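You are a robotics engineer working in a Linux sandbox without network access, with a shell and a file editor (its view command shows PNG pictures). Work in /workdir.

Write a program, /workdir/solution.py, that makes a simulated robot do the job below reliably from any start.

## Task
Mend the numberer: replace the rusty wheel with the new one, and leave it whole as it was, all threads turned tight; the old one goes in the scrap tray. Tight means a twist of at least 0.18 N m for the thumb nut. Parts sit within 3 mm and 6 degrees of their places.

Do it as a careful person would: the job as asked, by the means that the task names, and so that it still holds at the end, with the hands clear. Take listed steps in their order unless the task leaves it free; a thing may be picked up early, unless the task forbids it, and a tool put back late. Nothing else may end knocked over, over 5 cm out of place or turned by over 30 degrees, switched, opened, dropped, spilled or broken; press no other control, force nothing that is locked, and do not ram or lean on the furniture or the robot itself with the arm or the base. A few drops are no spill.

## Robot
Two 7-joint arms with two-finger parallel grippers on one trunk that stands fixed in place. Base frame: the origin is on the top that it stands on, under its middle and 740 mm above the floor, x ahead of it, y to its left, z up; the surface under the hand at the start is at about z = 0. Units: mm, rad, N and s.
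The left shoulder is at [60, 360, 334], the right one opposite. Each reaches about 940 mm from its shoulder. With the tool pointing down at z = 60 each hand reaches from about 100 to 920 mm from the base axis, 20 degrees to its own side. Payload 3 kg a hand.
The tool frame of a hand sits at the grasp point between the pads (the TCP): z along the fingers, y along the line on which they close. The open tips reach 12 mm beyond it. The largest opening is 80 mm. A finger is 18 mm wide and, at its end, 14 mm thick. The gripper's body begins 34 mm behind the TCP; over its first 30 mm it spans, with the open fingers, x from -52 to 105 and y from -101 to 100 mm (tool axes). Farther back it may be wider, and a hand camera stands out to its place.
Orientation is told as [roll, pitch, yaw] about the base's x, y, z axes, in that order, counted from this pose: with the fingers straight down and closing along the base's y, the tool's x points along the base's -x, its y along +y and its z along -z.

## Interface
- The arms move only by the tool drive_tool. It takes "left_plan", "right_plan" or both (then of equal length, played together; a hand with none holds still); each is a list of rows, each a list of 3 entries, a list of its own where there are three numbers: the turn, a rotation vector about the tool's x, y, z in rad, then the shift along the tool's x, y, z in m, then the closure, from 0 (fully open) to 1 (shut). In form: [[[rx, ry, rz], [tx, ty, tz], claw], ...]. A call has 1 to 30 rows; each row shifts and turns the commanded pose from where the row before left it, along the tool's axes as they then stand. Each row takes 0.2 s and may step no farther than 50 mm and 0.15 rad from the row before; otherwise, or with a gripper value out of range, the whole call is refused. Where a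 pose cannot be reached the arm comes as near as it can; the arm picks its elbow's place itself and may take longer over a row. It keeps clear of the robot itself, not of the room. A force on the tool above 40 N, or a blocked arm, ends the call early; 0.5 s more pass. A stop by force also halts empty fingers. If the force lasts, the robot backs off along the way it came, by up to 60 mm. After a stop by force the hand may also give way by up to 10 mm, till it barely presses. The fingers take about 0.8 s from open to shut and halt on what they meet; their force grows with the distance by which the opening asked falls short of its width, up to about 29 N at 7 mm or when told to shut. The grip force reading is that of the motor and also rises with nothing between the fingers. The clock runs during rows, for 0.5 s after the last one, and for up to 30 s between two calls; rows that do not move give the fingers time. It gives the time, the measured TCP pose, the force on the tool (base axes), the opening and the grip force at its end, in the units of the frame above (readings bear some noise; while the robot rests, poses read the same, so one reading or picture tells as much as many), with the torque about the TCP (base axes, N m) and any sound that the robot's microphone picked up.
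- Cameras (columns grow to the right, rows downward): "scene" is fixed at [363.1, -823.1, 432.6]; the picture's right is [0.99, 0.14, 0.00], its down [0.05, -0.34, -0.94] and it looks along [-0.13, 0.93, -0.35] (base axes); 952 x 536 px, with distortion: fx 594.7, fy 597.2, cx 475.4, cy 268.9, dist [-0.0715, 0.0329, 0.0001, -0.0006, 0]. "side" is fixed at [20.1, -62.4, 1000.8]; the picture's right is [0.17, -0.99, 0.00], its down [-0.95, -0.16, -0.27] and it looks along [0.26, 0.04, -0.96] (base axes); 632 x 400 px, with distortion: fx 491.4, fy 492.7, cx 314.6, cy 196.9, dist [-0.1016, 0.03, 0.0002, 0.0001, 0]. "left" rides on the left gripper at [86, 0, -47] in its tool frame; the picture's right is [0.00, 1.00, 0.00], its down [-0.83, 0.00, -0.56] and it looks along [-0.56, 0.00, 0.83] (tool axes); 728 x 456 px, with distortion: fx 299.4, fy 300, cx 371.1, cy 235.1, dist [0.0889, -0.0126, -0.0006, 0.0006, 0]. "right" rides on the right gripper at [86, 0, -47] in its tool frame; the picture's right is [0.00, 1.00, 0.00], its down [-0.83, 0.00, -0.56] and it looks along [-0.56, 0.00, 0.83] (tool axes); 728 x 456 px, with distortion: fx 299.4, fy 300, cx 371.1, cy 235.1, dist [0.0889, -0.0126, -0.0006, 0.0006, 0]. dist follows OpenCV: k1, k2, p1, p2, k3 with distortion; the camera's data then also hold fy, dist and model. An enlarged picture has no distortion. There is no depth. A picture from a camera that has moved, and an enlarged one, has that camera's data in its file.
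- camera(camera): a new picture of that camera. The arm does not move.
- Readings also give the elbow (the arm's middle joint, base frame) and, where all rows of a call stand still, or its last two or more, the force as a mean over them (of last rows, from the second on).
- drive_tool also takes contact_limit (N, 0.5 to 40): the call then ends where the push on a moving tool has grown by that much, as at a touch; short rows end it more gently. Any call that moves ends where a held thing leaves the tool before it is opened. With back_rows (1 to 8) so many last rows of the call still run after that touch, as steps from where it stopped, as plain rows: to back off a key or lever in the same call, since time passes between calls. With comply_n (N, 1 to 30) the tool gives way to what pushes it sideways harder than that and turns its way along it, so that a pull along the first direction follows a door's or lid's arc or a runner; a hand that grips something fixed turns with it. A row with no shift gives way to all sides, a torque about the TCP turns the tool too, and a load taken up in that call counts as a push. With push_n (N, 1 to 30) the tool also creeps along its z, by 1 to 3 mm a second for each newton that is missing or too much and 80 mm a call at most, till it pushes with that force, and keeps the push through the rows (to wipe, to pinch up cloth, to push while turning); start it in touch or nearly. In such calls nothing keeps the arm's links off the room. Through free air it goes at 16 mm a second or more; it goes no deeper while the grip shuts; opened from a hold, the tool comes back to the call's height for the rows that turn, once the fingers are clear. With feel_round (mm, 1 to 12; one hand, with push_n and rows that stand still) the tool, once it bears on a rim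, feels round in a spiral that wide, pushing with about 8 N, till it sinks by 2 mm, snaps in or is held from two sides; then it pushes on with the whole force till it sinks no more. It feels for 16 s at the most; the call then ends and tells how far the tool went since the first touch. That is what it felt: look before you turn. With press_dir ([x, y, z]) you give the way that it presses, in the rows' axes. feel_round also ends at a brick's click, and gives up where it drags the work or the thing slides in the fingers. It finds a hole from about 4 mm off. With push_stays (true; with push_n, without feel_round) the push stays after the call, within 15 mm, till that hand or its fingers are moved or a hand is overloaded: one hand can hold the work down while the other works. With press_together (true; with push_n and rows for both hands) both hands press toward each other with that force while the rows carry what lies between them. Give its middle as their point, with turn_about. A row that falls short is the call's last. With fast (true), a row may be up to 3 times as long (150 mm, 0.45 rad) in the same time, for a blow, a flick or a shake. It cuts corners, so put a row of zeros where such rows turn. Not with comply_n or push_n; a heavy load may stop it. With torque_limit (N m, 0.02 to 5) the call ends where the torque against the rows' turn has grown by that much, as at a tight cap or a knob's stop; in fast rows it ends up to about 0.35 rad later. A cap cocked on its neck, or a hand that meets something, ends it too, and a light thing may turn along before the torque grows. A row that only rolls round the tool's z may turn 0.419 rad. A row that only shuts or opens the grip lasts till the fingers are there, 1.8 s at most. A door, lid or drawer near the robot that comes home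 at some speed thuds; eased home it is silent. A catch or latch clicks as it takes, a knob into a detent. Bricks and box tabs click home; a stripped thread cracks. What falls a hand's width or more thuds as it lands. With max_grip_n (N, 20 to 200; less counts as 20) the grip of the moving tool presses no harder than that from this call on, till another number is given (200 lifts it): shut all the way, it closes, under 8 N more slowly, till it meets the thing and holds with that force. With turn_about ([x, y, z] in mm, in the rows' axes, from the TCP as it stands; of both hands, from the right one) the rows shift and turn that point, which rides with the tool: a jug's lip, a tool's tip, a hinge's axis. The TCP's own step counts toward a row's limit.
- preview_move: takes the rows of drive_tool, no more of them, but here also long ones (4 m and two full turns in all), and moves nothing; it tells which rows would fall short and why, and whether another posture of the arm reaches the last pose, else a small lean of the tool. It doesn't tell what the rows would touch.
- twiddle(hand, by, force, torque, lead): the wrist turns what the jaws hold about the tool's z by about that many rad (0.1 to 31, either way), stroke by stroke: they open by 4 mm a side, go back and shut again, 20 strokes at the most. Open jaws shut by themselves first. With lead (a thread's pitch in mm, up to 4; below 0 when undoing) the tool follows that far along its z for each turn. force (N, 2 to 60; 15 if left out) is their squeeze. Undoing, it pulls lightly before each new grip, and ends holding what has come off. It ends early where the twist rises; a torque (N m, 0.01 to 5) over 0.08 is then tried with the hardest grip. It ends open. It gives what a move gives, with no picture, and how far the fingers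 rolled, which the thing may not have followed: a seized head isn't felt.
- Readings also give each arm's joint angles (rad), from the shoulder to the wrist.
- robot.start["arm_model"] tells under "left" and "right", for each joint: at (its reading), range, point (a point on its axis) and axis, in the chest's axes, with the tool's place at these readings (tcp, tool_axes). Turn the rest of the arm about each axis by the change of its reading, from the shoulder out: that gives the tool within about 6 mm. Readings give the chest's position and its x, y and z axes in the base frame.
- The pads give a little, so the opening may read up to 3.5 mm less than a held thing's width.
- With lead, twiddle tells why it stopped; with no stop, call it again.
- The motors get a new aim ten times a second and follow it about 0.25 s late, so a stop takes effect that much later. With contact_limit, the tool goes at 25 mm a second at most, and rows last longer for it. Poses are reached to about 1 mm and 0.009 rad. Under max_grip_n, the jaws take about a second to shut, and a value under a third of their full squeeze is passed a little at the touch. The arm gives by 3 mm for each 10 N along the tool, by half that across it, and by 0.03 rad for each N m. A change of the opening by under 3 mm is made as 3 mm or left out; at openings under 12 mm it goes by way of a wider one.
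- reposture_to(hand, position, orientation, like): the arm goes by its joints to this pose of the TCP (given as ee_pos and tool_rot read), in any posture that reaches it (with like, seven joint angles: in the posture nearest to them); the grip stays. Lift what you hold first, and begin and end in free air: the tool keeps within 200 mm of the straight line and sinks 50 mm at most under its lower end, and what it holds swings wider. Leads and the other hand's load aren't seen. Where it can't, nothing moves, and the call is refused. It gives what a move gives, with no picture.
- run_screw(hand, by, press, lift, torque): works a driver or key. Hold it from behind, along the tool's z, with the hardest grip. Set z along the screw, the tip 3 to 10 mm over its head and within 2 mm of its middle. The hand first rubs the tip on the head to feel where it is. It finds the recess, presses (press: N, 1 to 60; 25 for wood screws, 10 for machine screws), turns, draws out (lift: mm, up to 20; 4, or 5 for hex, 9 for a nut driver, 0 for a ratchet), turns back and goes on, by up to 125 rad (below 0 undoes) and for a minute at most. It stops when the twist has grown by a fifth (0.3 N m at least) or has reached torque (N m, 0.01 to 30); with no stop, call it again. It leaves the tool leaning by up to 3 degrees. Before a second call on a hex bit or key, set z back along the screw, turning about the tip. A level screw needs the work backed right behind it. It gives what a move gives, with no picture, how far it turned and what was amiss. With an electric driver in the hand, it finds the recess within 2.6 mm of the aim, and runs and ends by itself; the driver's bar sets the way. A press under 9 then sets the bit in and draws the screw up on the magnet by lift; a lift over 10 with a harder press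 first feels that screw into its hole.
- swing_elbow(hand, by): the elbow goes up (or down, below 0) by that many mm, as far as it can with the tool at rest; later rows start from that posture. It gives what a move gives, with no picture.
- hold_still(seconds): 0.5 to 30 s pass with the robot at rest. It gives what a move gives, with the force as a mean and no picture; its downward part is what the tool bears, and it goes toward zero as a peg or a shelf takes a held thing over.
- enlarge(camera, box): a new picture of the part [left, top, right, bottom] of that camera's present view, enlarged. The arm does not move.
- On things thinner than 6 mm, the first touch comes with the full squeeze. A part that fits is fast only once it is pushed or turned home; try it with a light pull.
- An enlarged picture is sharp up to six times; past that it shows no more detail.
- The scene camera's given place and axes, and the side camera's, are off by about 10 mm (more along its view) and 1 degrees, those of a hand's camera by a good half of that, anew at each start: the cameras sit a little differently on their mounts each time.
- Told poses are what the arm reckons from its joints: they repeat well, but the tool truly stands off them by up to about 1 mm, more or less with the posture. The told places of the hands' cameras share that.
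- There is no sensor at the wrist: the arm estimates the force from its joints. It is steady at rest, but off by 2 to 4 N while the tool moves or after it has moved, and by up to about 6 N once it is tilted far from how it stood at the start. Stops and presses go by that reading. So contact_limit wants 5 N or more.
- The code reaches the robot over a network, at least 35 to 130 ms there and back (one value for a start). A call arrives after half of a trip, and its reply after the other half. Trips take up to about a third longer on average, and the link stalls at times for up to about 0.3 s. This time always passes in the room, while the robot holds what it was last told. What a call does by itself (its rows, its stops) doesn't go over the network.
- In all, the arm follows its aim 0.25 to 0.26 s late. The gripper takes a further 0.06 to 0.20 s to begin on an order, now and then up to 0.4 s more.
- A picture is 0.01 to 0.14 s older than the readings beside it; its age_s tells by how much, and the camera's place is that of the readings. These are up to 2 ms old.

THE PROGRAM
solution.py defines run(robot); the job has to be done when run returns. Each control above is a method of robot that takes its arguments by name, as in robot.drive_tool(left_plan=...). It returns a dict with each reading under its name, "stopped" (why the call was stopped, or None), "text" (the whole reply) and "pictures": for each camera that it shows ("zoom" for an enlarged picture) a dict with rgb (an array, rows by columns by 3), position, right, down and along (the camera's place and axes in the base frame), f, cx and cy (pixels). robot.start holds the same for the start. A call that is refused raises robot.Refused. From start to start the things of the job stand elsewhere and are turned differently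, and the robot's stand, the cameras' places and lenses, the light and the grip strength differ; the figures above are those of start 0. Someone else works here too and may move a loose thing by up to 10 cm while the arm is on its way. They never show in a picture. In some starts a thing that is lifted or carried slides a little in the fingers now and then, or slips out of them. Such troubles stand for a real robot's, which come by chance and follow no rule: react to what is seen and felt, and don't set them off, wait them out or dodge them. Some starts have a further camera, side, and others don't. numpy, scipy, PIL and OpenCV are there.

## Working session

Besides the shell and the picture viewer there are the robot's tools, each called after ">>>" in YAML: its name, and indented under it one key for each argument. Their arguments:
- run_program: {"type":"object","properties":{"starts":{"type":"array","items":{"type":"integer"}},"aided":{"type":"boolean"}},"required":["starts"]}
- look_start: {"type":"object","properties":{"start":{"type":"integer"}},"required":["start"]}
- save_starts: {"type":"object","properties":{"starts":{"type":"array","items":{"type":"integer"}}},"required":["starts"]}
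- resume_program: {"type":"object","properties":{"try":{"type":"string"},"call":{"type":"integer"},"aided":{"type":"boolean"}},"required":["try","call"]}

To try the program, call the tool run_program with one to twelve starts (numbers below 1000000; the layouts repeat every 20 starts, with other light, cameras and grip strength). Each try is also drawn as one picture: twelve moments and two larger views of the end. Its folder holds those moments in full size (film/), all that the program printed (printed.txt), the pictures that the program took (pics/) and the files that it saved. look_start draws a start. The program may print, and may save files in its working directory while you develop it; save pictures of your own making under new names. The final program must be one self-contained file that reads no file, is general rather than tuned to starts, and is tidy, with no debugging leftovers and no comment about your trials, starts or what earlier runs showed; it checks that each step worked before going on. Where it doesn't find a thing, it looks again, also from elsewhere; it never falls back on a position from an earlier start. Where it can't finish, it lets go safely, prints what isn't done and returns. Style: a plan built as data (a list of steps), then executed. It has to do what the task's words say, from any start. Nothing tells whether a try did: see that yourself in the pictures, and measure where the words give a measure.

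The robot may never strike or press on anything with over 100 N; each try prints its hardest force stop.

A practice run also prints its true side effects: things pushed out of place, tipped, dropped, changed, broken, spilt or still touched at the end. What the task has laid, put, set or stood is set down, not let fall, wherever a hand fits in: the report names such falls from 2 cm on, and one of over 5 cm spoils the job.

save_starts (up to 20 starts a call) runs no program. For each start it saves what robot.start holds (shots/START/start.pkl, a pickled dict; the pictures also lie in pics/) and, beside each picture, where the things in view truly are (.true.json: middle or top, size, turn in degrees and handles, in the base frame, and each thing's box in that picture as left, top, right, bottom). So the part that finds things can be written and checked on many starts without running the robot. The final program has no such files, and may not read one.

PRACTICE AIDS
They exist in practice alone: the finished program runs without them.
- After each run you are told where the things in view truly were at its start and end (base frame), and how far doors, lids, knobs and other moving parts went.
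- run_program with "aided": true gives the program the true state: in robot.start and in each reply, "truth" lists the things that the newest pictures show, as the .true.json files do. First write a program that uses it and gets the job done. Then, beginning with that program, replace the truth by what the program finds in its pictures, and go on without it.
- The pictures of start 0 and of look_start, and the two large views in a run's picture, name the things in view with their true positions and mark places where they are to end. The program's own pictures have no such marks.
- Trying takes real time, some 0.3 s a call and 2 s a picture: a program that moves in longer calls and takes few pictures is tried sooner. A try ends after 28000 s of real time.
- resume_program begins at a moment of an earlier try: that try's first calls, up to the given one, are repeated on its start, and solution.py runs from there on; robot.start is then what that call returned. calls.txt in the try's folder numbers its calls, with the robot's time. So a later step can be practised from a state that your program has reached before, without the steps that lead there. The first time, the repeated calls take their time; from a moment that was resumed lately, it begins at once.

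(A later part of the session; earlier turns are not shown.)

```bash
cd /workdir/dev; cat src/c_room.py src/z_log.py
```

```text
# ---------------------------------------------------------------- shapes

def polygon(radius, corners, turn=0.0):
    angles = turn + np.arange(corners) * TURN / corners
    return radius * np.c_[np.cos(angles), np.sin(angles)]


def rectangle(x0, x1, y0, y1):
    return np.array([[x0, y0], [x1, y0], [x1, y1], [x0, y1]], float)


class Solid:
    """A convex prism with circles (x, radius, z) on its top and on its underside."""

    def __init__(self, outline, low, high, top=(), under=(), creases=False, spacing=2.0):
        sides = np.roll(outline, -1, 0) - outline
        lengths = np.linalg.norm(sides, axis=1)
        along = np.c_[sides / lengths[:, None], 0 * lengths]
        outward = np.cross(along, [0, 0, 1])
        self.normals = np.vstack([[0, 0, -1], [0, 0, 1], outward])
        self.offsets = np.r_[-low, high, (outward[:, :2] * outline).sum(1)]
        self.creases = creases

        def spread(length):
            n = max(1, round(length / spacing))
            return (np.arange(n) + 0.5) / n

        edges = []                   # point, direction, the two faces that meet there
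        for i, (corner, side) in enumerate(zip(outline, sides)):
            for face, z in enumerate((low, high)):
                edges += [[*(corner + t * side), z, *along[i], face, i + 2] for t in spread(lengths[i])]
            before = (i - 1) % len(outline)
            edges += [[*corner, low + t * (high - low), 0, 0, 1, before + 2, i + 2] for t in spread(high - low)]
        for face, circles in enumerate((under, top)):
            for x, r, z in circles:
                edges += [[x + r * math.cos(a), r * math.sin(a), z, -math.sin(a), math.cos(a), 0, face, -1]
                          for a in TURN * spread(1.5 * TURN * r)]
        edges = np.array(edges)
        self.points, self.tangents, self.faces = edges[:, :3], edges[:, 3:6], edges[:, 6:].astype(int)

    def edges(self, eye):
        facing = np.r_[self.normals @ eye > self.offsets, False][self.faces]
        shown = facing.any(1) if self.creases else facing[:, 0] != facing[:, 1]
        return self.points[shown], self.tangents[shown]

    def hides(self, points, eye):
        room = self.offsets - points @ self.normals.T
        rate = (eye - points) @ self.normals.T
        share = room / np.where(np.abs(rate) < 1e-9, 1e-9, rate)
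        enter = np.where(rate < 0, share, 0).max(1)
        leave = np.where(rate >= 0, share, 1).min(1)
        return (leave - np.maximum(enter, 0)) * np.linalg.norm(eye - points, axis=1) > 0.5


def block(low, high, margin=0.0):
    """A box that serves only to hide what lies behind it."""
    (x0, y0, z0), (x1, y1, z1) = np.subtract(low, margin), np.add(high, margin)
    return Solid(rectangle(x0, x1, y0, y1), z0, z1, spacing=1000)


def box_points(low, high, spacing=12):
    """Points on the faces of a box."""
    axes = [np.linspace(a, b, 1 + math.ceil((b - a) / spacing)) for a, b in zip(low, high)]
    grid = np.stack(np.meshgrid(*axes), -1).reshape(-1, 3)
    return grid[((grid == low) | (grid == high)).any(1)]


def box_distance(place, low, high, points):
    m = matrix(place)
    local = m[:3, :3].T @ (points - m[:3, 3]).T
    outside = np.maximum(np.c_[list(low)] - local, local - np.c_[list(high)])
    return np.sqrt((np.maximum(outside, 0) ** 2).sum(0)) + np.minimum(outside.max(0), 0)


# ---------------------------------------------------------------- the parts and the room

WHEEL_COUNT = 5
WHEEL_HEIGHT = 12.0
BASE_TOP = 17.5
STACK_FOOT = 30.0
BRIDGE_SEAT = 91.0
NUT_SEAT = 100.0
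THREAD_START = 108.6                 # where the nut rests before it is turned
STUD_TIP = 111.0
POST = 46.0                          # from the spindle to the bridge's other support
PITCH = 1.25
TRAY_FLOOR = 4.0
LEAFLET_SLOPE = math.pi / 3
LEAFLET_SIZE = (310.0, 424.0)
LEAN = 0.66                          # lets the palm pass beside the stud


def grip(yaw, lean=0.0, x=0.0, z=0.0):
    """The hand's pose in a part's frame, with the finger tips just above z."""
    height = z + 1.1 + 12 * math.cos(lean) + 9 * abs(math.sin(lean))
    return chain(pose(x, yaw=yaw), pose(4.5 * lean, z=height, lean=lean))


@dataclass(eq=False)
class Kind:
    shape: list
    low: tuple                       # corners of the bounding box
    high: tuple
    yaws: np.ndarray                 # the turns in which it looks different
    width: float                     # between the pads
    opening: float
    grips: list
    seat_grips: list                 # those that suit the work on the spindle

    @property
    def middle(self):
        return np.add(self.low, self.high) / 2


LEANS = (0.0, 0.2, 0.4, LEAN, -0.25)
BRIDGE_OUTLINE = rectangle(-17.9, 59.8, -14.9, 14.9)
NUT_OUTLINE = polygon(14.95, 24)
WHEEL = Kind([Solid(polygon(24.0, 10, FLAT / 2), 0.4, 8.45,
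                    top=[(0, 11.0, 12.0), (0, 6.4, 12.0)], under=[(0, 6.4, 0.0)])],
             (-24, -24, 0), (24, 24, 12), np.arange(4) * FLAT / 4, 44.6, 58,
             [grip((k + 0.5) * FLAT, lean) for lean in LEANS for k in range(10)], [grip(1.5 * FLAT, LEAN)])
BRIDGE = Kind([Solid(BRIDGE_OUTLINE, 0, 9, creases=True,
                     top=[(0, 4.5, 9.0), (POST, 4.5, 9.0)], under=[(0, 4.5, 0.0), (POST, 4.5, 0.0)])],
              (-18, -15, 0), (60, 15, 9), np.arange(36) * math.pi / 36, 29.6, 44,
              [grip(yaw, lean, x) for lean in LEANS for x in (21, 4, 38) for yaw in (0, math.pi)], [grip(0, x=21)])
NUT = Kind([Solid(NUT_OUTLINE, 6.3, 15.8, top=[(0, 4.3, 17.0)], under=[(0, 4.3, 0.0)])],
           (-15, -15, 0), (15, 15, 17), np.zeros(1), 28.8, 44,
           [grip(k * TURN / 12, lean, z=4) for lean in LEANS for k in range(12)],
           [grip(k * TURN / 12, z=4) for k in range(12)])
BASE_SHAPE = [Solid(rectangle(-39.7, 74.7, -49.7, 49.7), 3.7, BASE_TOP, spacing=4)]
NUMBERER_SHAPE = BASE_SHAPE + [Solid(BRIDGE_OUTLINE, BRIDGE_SEAT, NUT_SEAT),
                               Solid(NUT_OUTLINE, NUT_SEAT + 6.3, NUT_SEAT + 15.8)]
TRAY_SHAPE = [Solid(rectangle(-68.5, 68.5, -53.5, 53.5), 0, 32, spacing=6)]


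@dataclass(eq=False)
class Part:
    name: str
    kind: Kind
    seat: np.ndarray                 # its place in the numberer's frame
    state: str = "seated"            # seated, askew (on the spindle), held, loose, lost or scrapped
    pose: np.ndarray = None          # in the base frame, when last seen
    held: np.ndarray = None          # in the hand's frame
    rusty: bool = False
    unread: bool = False             # it is not known which digit faces where

    @property
    def good_grips(self):
        """The grips that suit its next step: a leaning one for the tray, an upright one to read digits."""
        if self.rusty or self.unread:
            return [g for g in self.kind.grips if abs(g[4] - LEAN * self.rusty) < 0.1]
        return self.kind.seat_grips

    def turned(self, place, angle):
        """That pose, turned about the upright line through the part's middle."""
        middle = carry(place, self.kind.middle)
        return chain(pose(*middle, yaw=angle), place - pose(*middle), place[5])


FIXTURES = [((-90, -60, 0), (90, 60, 110)), ((-25, -25, 0), (25, 25, 900)),          # the trunk
            *(((-100, y - 80, 0), (130, y + 80, 140)) for y in (-360, 360)),         # the arms' feet
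            *(((0, y - 58, 0), (118, y + 58, 400)) for y in (-360, 360)),
            ((-100, 510, 0), (900, 700, 900))]                                       # the wall on the left
HAND_BODY = np.vstack([box_points(*corners) for corners in (
    ((-19, -101, 34), (19, 101, 50), 12),        # palm
    ((-27, -102, 50), (27, 102, 105), 20),
    ((28, -17, 34), (52, 17, 82), 12),           # block opposite the camera
    ((-101, -20, 40), (-80, 20, 60), 12),        # camera
    ((-110, -20, 60), (-72, 20, 85), 14),
    ((-72, -8, 62), (-27, 8, 95), 14),
    ((-70, -70, 105), (70, 70, 165), 30),        # wrist
    ((-45, -45, 190), (45, 45, 290), 45))])


def finger_boxes(opening):
    return [((-half, y, low), (half, y + thick, high))
            for half, thick, low, high in ((9, 14, -12, 10), (11, 26, 10, 34))
            for y in (opening / 2, -opening / 2 - thick)]


def hand_points(opening, load=None):
    points = [HAND_BODY] + [box_points(low, high, 9) for low, high in finger_boxes(opening)]
    if load:
        points.append(carry(load.held, box_points(load.kind.low, load.kind.high)))
    return np.vstack(points)


class Room:
    """Where things stand, and how much room that leaves the hand."""

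    def __init__(self, parts):
        self.parts = parts
        self.numberer = self.tray = self.leaflet = None

    def home(self, part):
        return chain(self.numberer, part.seat)

    def place_numberer(self, place):
        self.numberer = place
        for part in self.parts:
            if part.state == "seated":
                part.pose = None if place is None else self.home(part)

    def boxes(self, without=()):
        boxes = [(p.pose, p.kind.low, p.kind.high) for p in self.parts
                 if p.state not in ("held", "lost") and p.pose is not None and p not in without]
        if self.numberer is not None:
            boxes += [(self.numberer, (-40, -68, 0), (75, 68, 5)),
                      (self.numberer, (-40, -50, 0), (75, 50, BASE_TOP)),
                      (self.numberer, (-26, -26, 0), (58, 26, STACK_FOOT)),
                      (self.numberer, (-6, -6, 0), (6, 6, STUD_TIP)),
                      (self.numberer, (POST - 6, -6, 0), (POST + 6, 6, 103))]
        if self.tray is not None and "tray" not in without:
            boxes += [(self.tray, (-70, y - 3, 0), (70, y + 3, 32)) for y in (-52, 52)]
            boxes += [(self.tray, (x - 3, -55, 0), (x + 3, 55, 32)) for x in (-67, 67)]
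            boxes.append((self.tray, (-70, -55, 0), (70, 55, TRAY_FLOOR)))
        if self.leaflet is not None:
            boxes.append(self.leaflet)
        wall = 630 if self.leaflet is None else max(630, self.leaflet[0][0] + 200)      # behind the leaflet
        return boxes + [(pose(), *corners) for corners in (*FIXTURES, ((wall, -700, 0), (990, 700, 900)))]

    def clearance(self, points, without=()):
        """The distance from each of the points to the nearest thing in the room."""
        return np.min([box_distance(*box, points) for box in self.boxes(without)], axis=0)

    def room_along(self, way, body, without=()):
        return float(self.clearance(np.vstack([carry(p, body) for p in way]), without).min())




# ---- dev logging
import pickle as _pk
np.set_printoptions(precision=2, suppress=True, linewidth=200)
_N = [0]
def dev_keep(tag, pic, hand, truth):
    d = {k: v for k, v in pic.items() if k != "rgb"}
    d.update(png=cv2.imencode(".png", pic["rgb"])[1], tag=tag, hand=hand.pose, width=hand.width, truth=truth, clock=hand.reply["clock"],
             held=None if hand.load is None else hand.load.held)
    _pk.dump(d, open("p%03d.pkl" % _N[0], "wb")); _N[0] += 1
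_LOG = open("moves.txt", "w"); _OUT = open("out.txt", "w"); _print = print
def print(*a, **k):
    if "file" in k: return _print(*a, **k)
    _print(*a, file=_OUT, flush=True); _print("#", *a, file=_LOG, flush=True)
    if str(a[0]).startswith(("GIVE", "SLIP", "SETB", "DONE", "Not", "Done", "Again")): _print(*a)
def _logged(name):
    f = getattr(Hand, name)
    def g(self, *a, **k):
        try: return f(self, *a, **k)
        finally:
            r = self.reply; e = self.pose - self.aim; L = self.load
            tr = [(t["centre"], t["yaw"], t["tilt"]) for t in r.get("truth", []) if L and "centre" in t and np.linalg.norm(np.array(t["centre"]) - self.pose[:3]) < 25]
            print(r["clock"], name, list(k), self.aim, "err", e[:3], (e[3:] * 1000).round(), "F", r[self.side + "_ft_force"], "w", self.width, "E", np.round(r[self.side + "_elbow"]), "Q", np.array(self.reading("joint angles")), (r["stopped"] or "")[:150],
                  [(k2, v) for k2, v in r.items() if not k2.startswith(("left", "right", "chest", "truth", "text", "pictures", "stop", "clock", "arm_"))] or "", tr or "", file=_LOG, flush=True)
    setattr(Hand, name, g)
for _n in ("drive", "twiddle", "reposture"): _logged(_n)
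if "Job" in globals():
    _view = Eyes.view; _TRUTH = [[]]
    def _v(self, point=None, half=0.0):
        R = self.hand.robot; e = R.enlarge
        class W:
            def __getattr__(s, k): return getattr(R, k)
            def enlarge(s, **k):
                r = e(**k); _TRUTH[0] = r.get("truth", []); return r
        self.hand.robot = W()
        try: v = _view(self, point, half)
        finally: self.hand.robot = R
        import sys; tag = sys._getframe(1).f_code.co_name
        if tag == "close_up": tag = sys._getframe(2).f_code.co_name
        print("   pic", _N[0], tag); dev_keep(tag, {**v.picture, "mount": self.mount}, self.hand, _TRUTH[0]); return v
    Eyes.view = _v
    def _traced(cls, name):
        f = getattr(cls, name)
        def g(self, *a, **k):
            P = [x for x in a if isinstance(x, Part)]
            if cls is Job: print("STEP", name, *[(p.name, p.state, "unread" * p.unread) for p in P], self.hand.reply["clock"])
            h = P[0].held if P else None; r = f(self, *a, **k)
            if name == "in_hand": print("   in_hand", r, (P[0].held - h) * [1, 1, 1, 57, 57, 57], "unread" * P[0].unread)
            elif name == "calibrate": print("   calibrate", r, self.mount)
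            elif name == "fit" and cls is Eyes: print("   fit", r[0], round(r[1], 2), "from", a[2][[0, 1, 2, 5]])
            elif cls is Eyes or r is not None: print("   ", name, r if name != "find_leaflet" else r and r[0])
            return r
        setattr(cls, name, g)
    for _n in "survey inspect locate lay_aside scrap fit tighten pick park lift_off slip_on back_off twirl".split(): _traced(Job, _n)
    for _n in "find_leaflet find_numberer find_tray calibrate read_stack fit in_hand".split(): _traced(Eyes, _n)
    _ds = digit_shift
    def digit_shift(flats):
        flats = list(flats); s, w = np.zeros(10), 1e-6
        for k, q, p in flats:
            s += q * np.roll([cv2.matchTemplate(np.sqrt(p.mean(-1)).astype(np.float32), d, cv2.TM_CCOEFF_NORMED).max() for d in DIGITS], -k); w += q
        print("   digits", len(flats), s.argmax(), np.sort(s)[-2:] / w); return _ds(flats)
```

```bash
cd /workdir/dev; cat src/e_job.py
```

```text
# ---------------------------------------------------------------- the job

TIGHT = 0.3                          # N m asked of the wrist, well over the 0.18 needed
MID_YAW = -1.7                       # the middle of the left wrist's range
OUT_OF_THE_WAY = pose(360, -450, 550)            # for the right hand
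NEUTRAL = pose(350, 0, 330, lean=0.3, yaw=-0.8)
LOOKOUTS = [pose(400, 70, 400, lean=0.4), pose(400, -70, 400, lean=0.4),
            pose(340, -200, 400, lean=0.55), pose(480, -60, 400, lean=0.6),
            pose(480, 90, 400, lean=0.6), pose(340, 180, 400, lean=0.55), pose(250, 0, 400, lean=0.5)]
ROUND_THE_NUMBERER = [pose(z=240, lean=0.6), pose(z=145), pose(-45, 0, 130, lean=-0.2),
                      pose(0, 45, 130, lean=-0.2, yaw=-1.57), pose(z=145, yaw=-1.57), pose(z=145, yaw=-3.14),
                      pose(z=200, lean=0.3, yaw=-3.6), pose(z=150, lean=LEAN, yaw=-2.2)]
PARKING = np.array([(x, y, 5.0) for x in range(160, 600, 25) for y in range(-350, 401, 25)])


def hand_at(place, grip):
    return chain(place, grip, MID_YAW)


class Job:
    """The steps of the job. Each goes on from the state that it finds, so it can be tried again."""

    def __init__(self, robot):
        self.hand, self.idle = Hand(robot, "left"), Hand(robot, "right")
        self.wheels = [Part(f"wheel {k + 1}", WHEEL, pose(z=STACK_FOOT + k * WHEEL_HEIGHT, yaw=math.pi))
                       for k in range(WHEEL_COUNT)]
        self.bridge = Part("bridge", BRIDGE, pose(z=BRIDGE_SEAT))
        self.nut = Part("thumb nut", NUT, pose(z=NUT_SEAT))
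        self.spare = Part("new wheel", WHEEL, None, "lost")
        self.room = Room([*self.wheels, self.bridge, self.nut, self.spare])
        self.eyes = Eyes(self.hand, self.room)
        self.overview = None

    # ---- ways and grips

    def in_reach(self, way, margin=0.0):
        """Whether the arm can take all the poses with its forearm clear of the room."""
        arm = self.hand.arm
        postures = (arm.posture(p, margin) for p in way)
        return all(joints is not None and self.room.clearance(arm.forearm(joints)).min() > 80 for joints in postures)

    def route(self, goal):
        """The poses of a level way from above or below the hand to above or below the goal, or None."""
        hand, start = self.hand, self.hand.aim
        body = hand_points(hand.width, hand.load)

        def room(*corners):
            return self.room.room_along(between(corners[0], corners, 15, 0.12), body)

        if not self.in_reach([goal], 0.08):
            return None
        margins = [min(14, room(end) - 3) for end in (start, goal)]
        heights = sorted({start[2], goal[2], 70, 110, 150, 200, 260, 330, 400},
                         key=lambda z: (round(abs(z - start[2]) + abs(z - goal[2])), -z))
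        for z in (z for z in heights if z >= min(start[2], goal[2])):
            a, b = at_height(start, z), at_height(goal, z)
            if room(start, a) > margins[0] and room(b, goal) > margins[1]:
                for corners in ([b], [np.r_[NEUTRAL[:2], z, NEUTRAL[3:5], (a[5] + b[5]) / 2], b]):
                    way = between(a, corners, 80, 0.4)
                    if room(a, *corners) > 16 and self.in_reach(way):
                        return [a, *way]
        return None

    def travel(self, *goals):
        """Go to the first of the goals that can be reached."""
        if next(self.visits(goals), None) is None:
            raise Setback("there is no clear way for the hand")

    def visits(self, goals):
        """Go to each of the goals that can be reached."""
        hand = self.hand
        for goal in goals:
            way = self.route(goal)
            if way is not None:
                hand.move(way[0])
                for p in way[1:]:
                    hand.reposture(p)
                hand.move(goal)
                yield goal

    def best_grip(self, part, place, grips, need):
        """The roomiest of the grips that the arm can take on the part at that place, or None."""
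        body, options = hand_points(part.kind.opening), []
        for grip in grips:
            way = [raised(hand_at(place, grip), dz) for dz in (0, 10, 25, 50, 90, 140)]
            room = self.room.room_along(way, body, [part])
            if room > need and self.in_reach(way[::5], 0.15):
                options.append((3 * abs(way[0][5] - MID_YAW) + 12 * abs(grip[4]) - 3 * min(room, 15), grip))
        return min(options, key=lambda option: option[0])[1] if options else None

    def free_place(self, part):
        """Where to lay the held part: with room round it, and so that a good grip can take it again."""
        room, kind, now = self.room, part.kind, [inverse(part.held)]
        gaps = room.clearance(PARKING) - apart(kind.high, kind.middle)
        options = sorted((apart(point, room.numberer) - 0.8 * min(gap, 80) + 25 * abs(turn), gap, *point[:2], turn)
                         for point, gap in zip(PARKING, gaps) for turn in FLAT * np.arange(-4, 6))
        for then, (least_gap, need) in itertools.product((part.good_grips, now), ((35, 15), (10, 6))):
            for _, _, x, y, turn in (option for option in options if option[1] > least_gap):
                place = chain(pose(x, y, yaw=room.home(part)[5] + turn), pose(-kind.middle[0]))
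                if all(self.best_grip(part, place, grips, need) is not None for grips in (now, then)):
                    return place
        raise GiveUp("there is no free place on the table")

    # ---- taking and leaving

    def close_on(self, part, grip):
        hand, goal = self.hand, hand_at(part.pose, grip)
        hand.move(raised(goal, 20), step=20)
        if hand.lower(goal[2], 8) > goal[2] + 2.5:
            raise Setback(f"the fingers met something above the {part.name}")
        if abs(hand.jaws(0) - part.kind.width) > 2:
            raise Setback(f"the fingers did not close on the {part.name}")
        part.held = inverse(grip)
        part.held[[0, 2]] = chain(inverse(hand.pose), part.pose)[[0, 2]]
        part.state, hand.load = "held", part

    def let_go(self, part, opening):
        """Open, back off and leave the part as lost until it has been seen again."""
        hand = self.hand
        part.pose, part.state, hand.load = chain(hand.pose, part.held), "lost", None
        hand.jaws(opening)
        hand.move(raised(hand.aim, 35), step=12)

    def confirm(self, part, place, state):
        seen = self.eyes.sight(part, place, 10)
        if seen is None:
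            part.state = "lost"
            raise Setback(f"the {part.name} is not where it was")
        part.pose, part.state = at_height(seen, place[2]), state

    def pick(self, part):
        """Pick up a loose part, with a good grip if there is room for one."""
        hand = self.hand
        needs = (part.good_grips, 4), (part.kind.grips, 4), (part.kind.grips, -3)
        grip = next((g for g in (self.best_grip(part, part.pose, *need) for need in needs) if g is not None), None)
        if grip is None:
            part.state = "lost"
            raise Setback(f"there is no room to take the {part.name}")
        hand.jaws(part.kind.opening)
        self.travel(raised(hand_at(part.pose, grip), 35))
        self.confirm(part, part.pose, "loose")
        self.close_on(part, grip)
        hand.move(raised(hand.aim, 40), step=12)

    def lift_off(self, part):
        hand, grip = self.hand, part.kind.seat_grips[0]
        hover = at_height(hand_at(part.pose, grip), 150)
        hand.jaws(part.kind.opening)
        self.travel(hover)
        self.close_on(part, grip)
        if part.kind is NUT:
            part.state, hand.load = "askew", None
            if "come off" not in self.twirl(-31, lead=-PITCH):
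                raise Setback("the thumb nut has not come off")
            part.state, hand.load, hand.opening = "held", part, 0
            hand.move(raised(hand.aim, 15), step=5)
            self.unwind(hover)
        else:
            hand.move(raised(hand.aim, STUD_TIP + 4 - part.pose[2]), step=8)
            hand.move(raised(hand.aim, 22))

    def twirl(self, by, **options):
        """Turn the nut until the wrist tells of a stop."""
        stops = (self.hand.twiddle(by=by, force=20, **options) for _ in range(6))
        return next((stop for stop in stops if stop), "")

    def unwind(self, goal):
        """After turning the nut, lift the hand and bring the arm back to the goal's posture."""
        self.hand.move(at_height(self.hand.aim, 200))
        self.hand.reposture(at_height(goal, 200))

    def take(self, part):
        if part.state in ("seated", "askew"):
            self.lift_off(part)
        elif part.state == "loose":
            self.pick(part)

    def park(self, part):
        hand = self.hand
        doubt = 12 if self.eyes.in_hand(part) else 30
        place = self.free_place(part)
        goal = hand_at(place, inverse(part.held))
        self.travel(raised(goal, 40))
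        hand.move(raised(goal, doubt), step=15)
        hand.lower(goal[2] - 4, 6)
        self.let_go(part, part.kind.opening)
        self.confirm(part, place, "loose")

    def note_on_spindle(self, part, seen):
        """Record a part that has been seen on the spindle, at home or not."""
        home = self.room.home(part)
        turn = {WHEEL: wrap(seen[5] - home[5], FLAT), BRIDGE: wrap(seen[5] - home[5]), NUT: 0.0}[part.kind]
        if abs(seen[2] - home[2]) < 2.5 and abs(turn) < 0.06 and not part.unread:
            part.state, part.pose = "seated", home
        else:
            part.state, part.pose = "askew", np.r_[seen[:3], 0, 0, home[5] + turn]

    def slip_on(self, part, seat):
        """Lower the held part over the spindle to its seat, feeling for the way where it rests."""
        hand = self.hand
        goal = hand_at(seat, inverse(part.held))
        tip = raised(goal, STUD_TIP - seat[2])
        hand.reposture(raised(tip, 24))
        hand.move(raised(tip, 5), step=10)
        play = 1.6 if part.kind is NUT else 2.2
        for _ in range(6):
            if hand.lower(goal[2] - 2, 8) < goal[2] + play or hand.feel(3) < goal[2] + play:
                return hand.pose[2] > goal[2] - 1.8 or hand.lower(goal[2] - 6, 8) > goal[2] - 5
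            if apart(hand.aim, goal) > 4:
                hand.move(raised(hand.aim, 3), at_height(goal, hand.aim[2] + 3), step=4)
        return False

    # ---- the steps

    def clear_view(self):
        self.idle.move(at_height(self.idle.aim, 480), OUT_OF_THE_WAY)
        self.hand.move(at_height(self.hand.aim, 420), LOOKOUTS[0])

    def survey(self):
        room, views = self.room, []
        for _ in self.visits(LOOKOUTS):
            room.place_numberer(None)
            views.append(self.eyes.view())
            if room.leaflet is None and len(views) > 1:
                self.overview = views[-2:]
                room.leaflet = self.eyes.find_leaflet(*self.overview)
            if room.leaflet is not None or len(views) > 3:
                place = self.eyes.find_numberer(views[-1])
                if place is not None:
                    room.place_numberer(place)
                    return
        raise Setback("the numberer is not in sight")

    def inspect(self):
        room, eyes = self.room, self.eyes
        if room.numberer is None:
            self.survey()
        views = [eyes.view(carry(room.numberer, (20, 0, 75)), 66)
                 for _ in self.visits([hand_at(room.numberer, p) for p in ROUND_THE_NUMBERER])]
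        place = eyes.calibrate(views) if len(views) > 4 else None
        if place is None:
            self.survey()
            raise Setback("the numberer could not be measured")
        room.place_numberer(place)
        room.leaflet = eyes.find_leaflet(*self.overview) or room.leaflet
        if not eyes.read_stack(views, self.wheels):
            raise Setback("the wheels could not be told apart")
        room.place_numberer(place)
        self.spare.seat = next(wheel.seat for wheel in self.wheels if wheel.rusty)

    def locate(self, part):
        """Find a lost part again, on the spindle or wherever else it lies."""
        if part.state != "lost":
            return
        room, eyes = self.room, self.eyes
        part.unread = part.kind is WHEEL and not part.rusty
        if part.pose is not None and part.pose[2] > STACK_FOOT - 5:
            self.travel(hand_at(room.numberer, pose(z=165, lean=0.5, yaw=-0.6)))
            seen = eyes.on_spindle(part)
            if seen is not None:
                return self.note_on_spindle(part, seen)
        self.hand.jaws(80)
        for _ in self.visits(sorted(LOOKOUTS, key=lambda p: apart(p, self.hand.aim))):
            view = eyes.view()
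            tray = eyes.find_tray(view)
            room.tray = room.tray if tray is None else tray
            seen = eyes.search(part, view) if room.tray is not None else None
            if seen is not None:
                part.pose, part.state = seen, "loose"
                return
        raise Setback(f"the {part.name} is not in sight")

    def lay_aside(self, part):
        self.locate(part)
        if part.state != "loose":
            self.take(part)
            self.park(part)

    def in_tray(self, part):
        x, y, z = carry(inverse(self.room.tray), carry(part.pose, part.kind.middle))
        return part.state == "loose" and abs(x) < 52 and abs(y) < 37 and z < 20

    def sight_tray(self, lean):
        """Look at the tray from above, and tell whether it stands where it was thought to."""
        before = self.room.tray
        self.travel(*(hand_at(pose(*before[:2], yaw=yaw), pose(72, 0, 190, lean=lean))
                      for yaw in (-0.6, -1.2, -1.8, -2.4, -3.0, 0.0)))
        seen = self.eyes.find_tray(self.eyes.view())
        self.room.tray = before if seen is None else seen
        return seen is not None and apart(seen, before) < 8 and abs(wrap(seen[5] - before[5], math.pi)) < 0.12

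    def tray_pose(self, part):
        """The hand's pose for standing the held wheel on the tray's floor, tipped a little if it must be."""
        room, body = self.room, hand_points(54)
        rim = carry(part.held, np.c_[polygon(24, 20), np.zeros(20)])
        yaws = sorted(np.arange(-3, 1, 0.25), key=lambda yaw: abs(yaw - self.hand.aim[5]))
        for need, y, x, tip, yaw in itertools.product((12, 7), (0, -12, 12), (0, -22, 22), (0, 0.15, 0.3, -0.25), yaws):
            goal = pose(lean=inverse(part.held)[4] - tip, yaw=yaw)
            points = carry(goal, rim)
            goal[:3] = carry(room.tray, (x, y, TRAY_FLOOR)) - [*points[:, :2].mean(0), points[:, 2].min()]
            if (room.room_along([raised(goal, dz) for dz in (8, 15, 30, 55)], body) > need
                    and self.in_reach([goal, raised(goal, 60)], 0.2)):
                return goal
        raise Setback("the scrap tray is out of reach")

    def scrap(self, part):
        hand = self.hand
        self.locate(part)
        if not self.in_tray(part):
            self.take(part)
            if not any(self.sight_tray(max(inverse(part.held)[4], 0.4)) for _ in range(4)):
                raise Setback("the scrap tray is not in sight")
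            self.eyes.in_hand(part)
            goal = self.tray_pose(part)
            self.travel(raised(goal, 60))
            hand.move(raised(goal, 36))
            if hand.lower(goal[2] - 4, 6) > goal[2] + 6:
                raise Setback("the wheel met the tray's rim")
            self.let_go(part, 54)
            self.confirm(part, np.r_[part.pose[:2], TRAY_FLOOR, 0, 0, part.pose[5]], "loose")
            self.sight_tray(0.6)
            if not self.in_tray(part):
                raise Setback("the rusty wheel lies outside the tray")
        part.state = "scrapped"

    def ready_for_seat(self, part):
        """Whether the part is held the right way round for its seat."""
        now = matrix(inverse(part.held))
        return not part.unread and any(
            Rotation.from_matrix(now[:3, :3].T @ matrix(grip)[:3, :3]).magnitude() < 0.1
            and np.linalg.norm(now[:3, 3] - grip[:3]) < 5 for grip in part.kind.seat_grips)

    def seat_of(self, part):
        home = self.room.home(part)
        return np.r_[home[:2], THREAD_START, 0, 0, home[5] + part.held[5]] if part.kind is NUT else home

    def fit(self, part):
        hand = self.hand
        self.locate(part)
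        if part.state == "seated":
            return
        for _ in range(4):
            self.take(part)
            if self.ready_for_seat(part):
                self.travel(hand_at(at_height(self.seat_of(part), STUD_TIP + 24), inverse(part.held)))
                if self.eyes.in_hand(part) and self.ready_for_seat(part):
                    break
            self.park(part)
        else:
            raise Setback(f"the {part.name} could not be taken the right way round")
        hover = hand.aim
        if not self.slip_on(part, self.seat_of(part)):
            hand.move(at_height(hand.aim, hover[2]), step=8)
            self.park(part)
            raise Setback(f"the {part.name} did not go onto the spindle")
        if part.kind is NUT:
            part.state, part.pose, hand.load = "lost", self.room.home(part), None
            self.twirl(31, lead=PITCH, torque=0.1)
            hand.jaws(NUT.opening)
            self.unwind(hover)
        else:
            self.let_go(part, part.kind.opening)
        hand.move(at_height(hand.aim, 150))
        seen = self.eyes.sight(part, self.room.home(part), 3, SEATED)
        if seen is not None:
            self.note_on_spindle(part, seen)
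        if part.state != "seated":
            raise Setback(f"the {part.name} does not sit in its place")

    def tighten(self, nut):
        hand = self.hand
        self.fit(nut)
        goal = hand_at(nut.pose, NUT.seat_grips[0])
        hand.jaws(NUT.opening)
        self.travel(raised(goal, 35))
        hand.move(raised(goal, 13))
        hand.lower(goal[2])
        stop = self.twirl(4, torque=TIGHT)
        hand.jaws(NUT.opening)
        self.unwind(goal)
        slipped_at = re.search(r"at about ([\d.]+) N m", stop)
        if "rose to the torque" not in stop and not (slipped_at and float(slipped_at[1]) > 0.22):
            raise Setback("the thumb nut is not tight yet")
        self.travel(NEUTRAL)

    # ---- carrying out a plan

    def back_off(self):
        """After a setback, bring the hand up into free air."""
        hand, part = self.hand, self.hand.load
        if part and hand.width < part.kind.width - 8:
            part.pose, part.state, hand.load = chain(hand.pose, part.held), "lost", None
        if not hand.load and hand.width < 40:
            hand.jaws(44)
        elif not hand.load and hand.opening < hand.width:
            hand.jaws(hand.width + 12)
        if hand.aim[2] < 180:
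            hand.move(at_height(hand.aim, 180), step=10)

    def attempt(self, step, *parts):
        for tries in range(8):
            try:
                if tries:
                    self.back_off()
                if tries > 1:
                    self.travel(NEUTRAL)
                return step(*parts)
            except (Setback, self.hand.robot.Refused) as trouble:
                reason = str(trouble)
                print(f"Again, as {reason}.")
        raise GiveUp(reason)

    def carry_out(self, plan):
        for number, (_, step, *parts) in enumerate(plan):
            try:
                self.attempt(step, *parts)
            except GiveUp as trouble:
                print(f"Not done, as {trouble}:", "; ".join(words for words, *_ in plan[number:]))
                self.stand_down()
                return False
        return True

    def stand_down(self):
        """Put down what the hand holds, and move it clear as far as that is possible."""
        for step in (self.back_off, lambda: self.hand.load and self.park(self.hand.load), self.back_off):
            with contextlib.suppress(Setback, GiveUp, self.hand.robot.Refused):
                step()


def preparation(job):
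    return [("clear the view", job.clear_view),
            ("find the numberer", job.survey),
            ("measure it and find its rusty wheel", job.inspect),
            ("find the new wheel and the scrap tray, to begin the repair", job.locate, job.spare)]


def repair(job):
    level = next(k for k, wheel in enumerate(job.wheels) if wheel.rusty)
    above = [*job.wheels[level + 1:], job.bridge, job.nut]
    return [*((f"take off the {part.name}", job.lay_aside, part) for part in reversed(above)),
            ("scrap the rusty wheel", job.scrap, job.wheels[level]),
            *((f"put on the {part.name}", job.fit, part) for part in (job.spare, *above)),
            ("tighten the thumb nut", job.tighten, job.nut)]


def run(robot):
    job = Job(robot)
    if job.carry_out(preparation(job)) and job.carry_out(repair(job)):
        print("Done: the numberer is mended and the rusty wheel lies in the scrap tray.")
```

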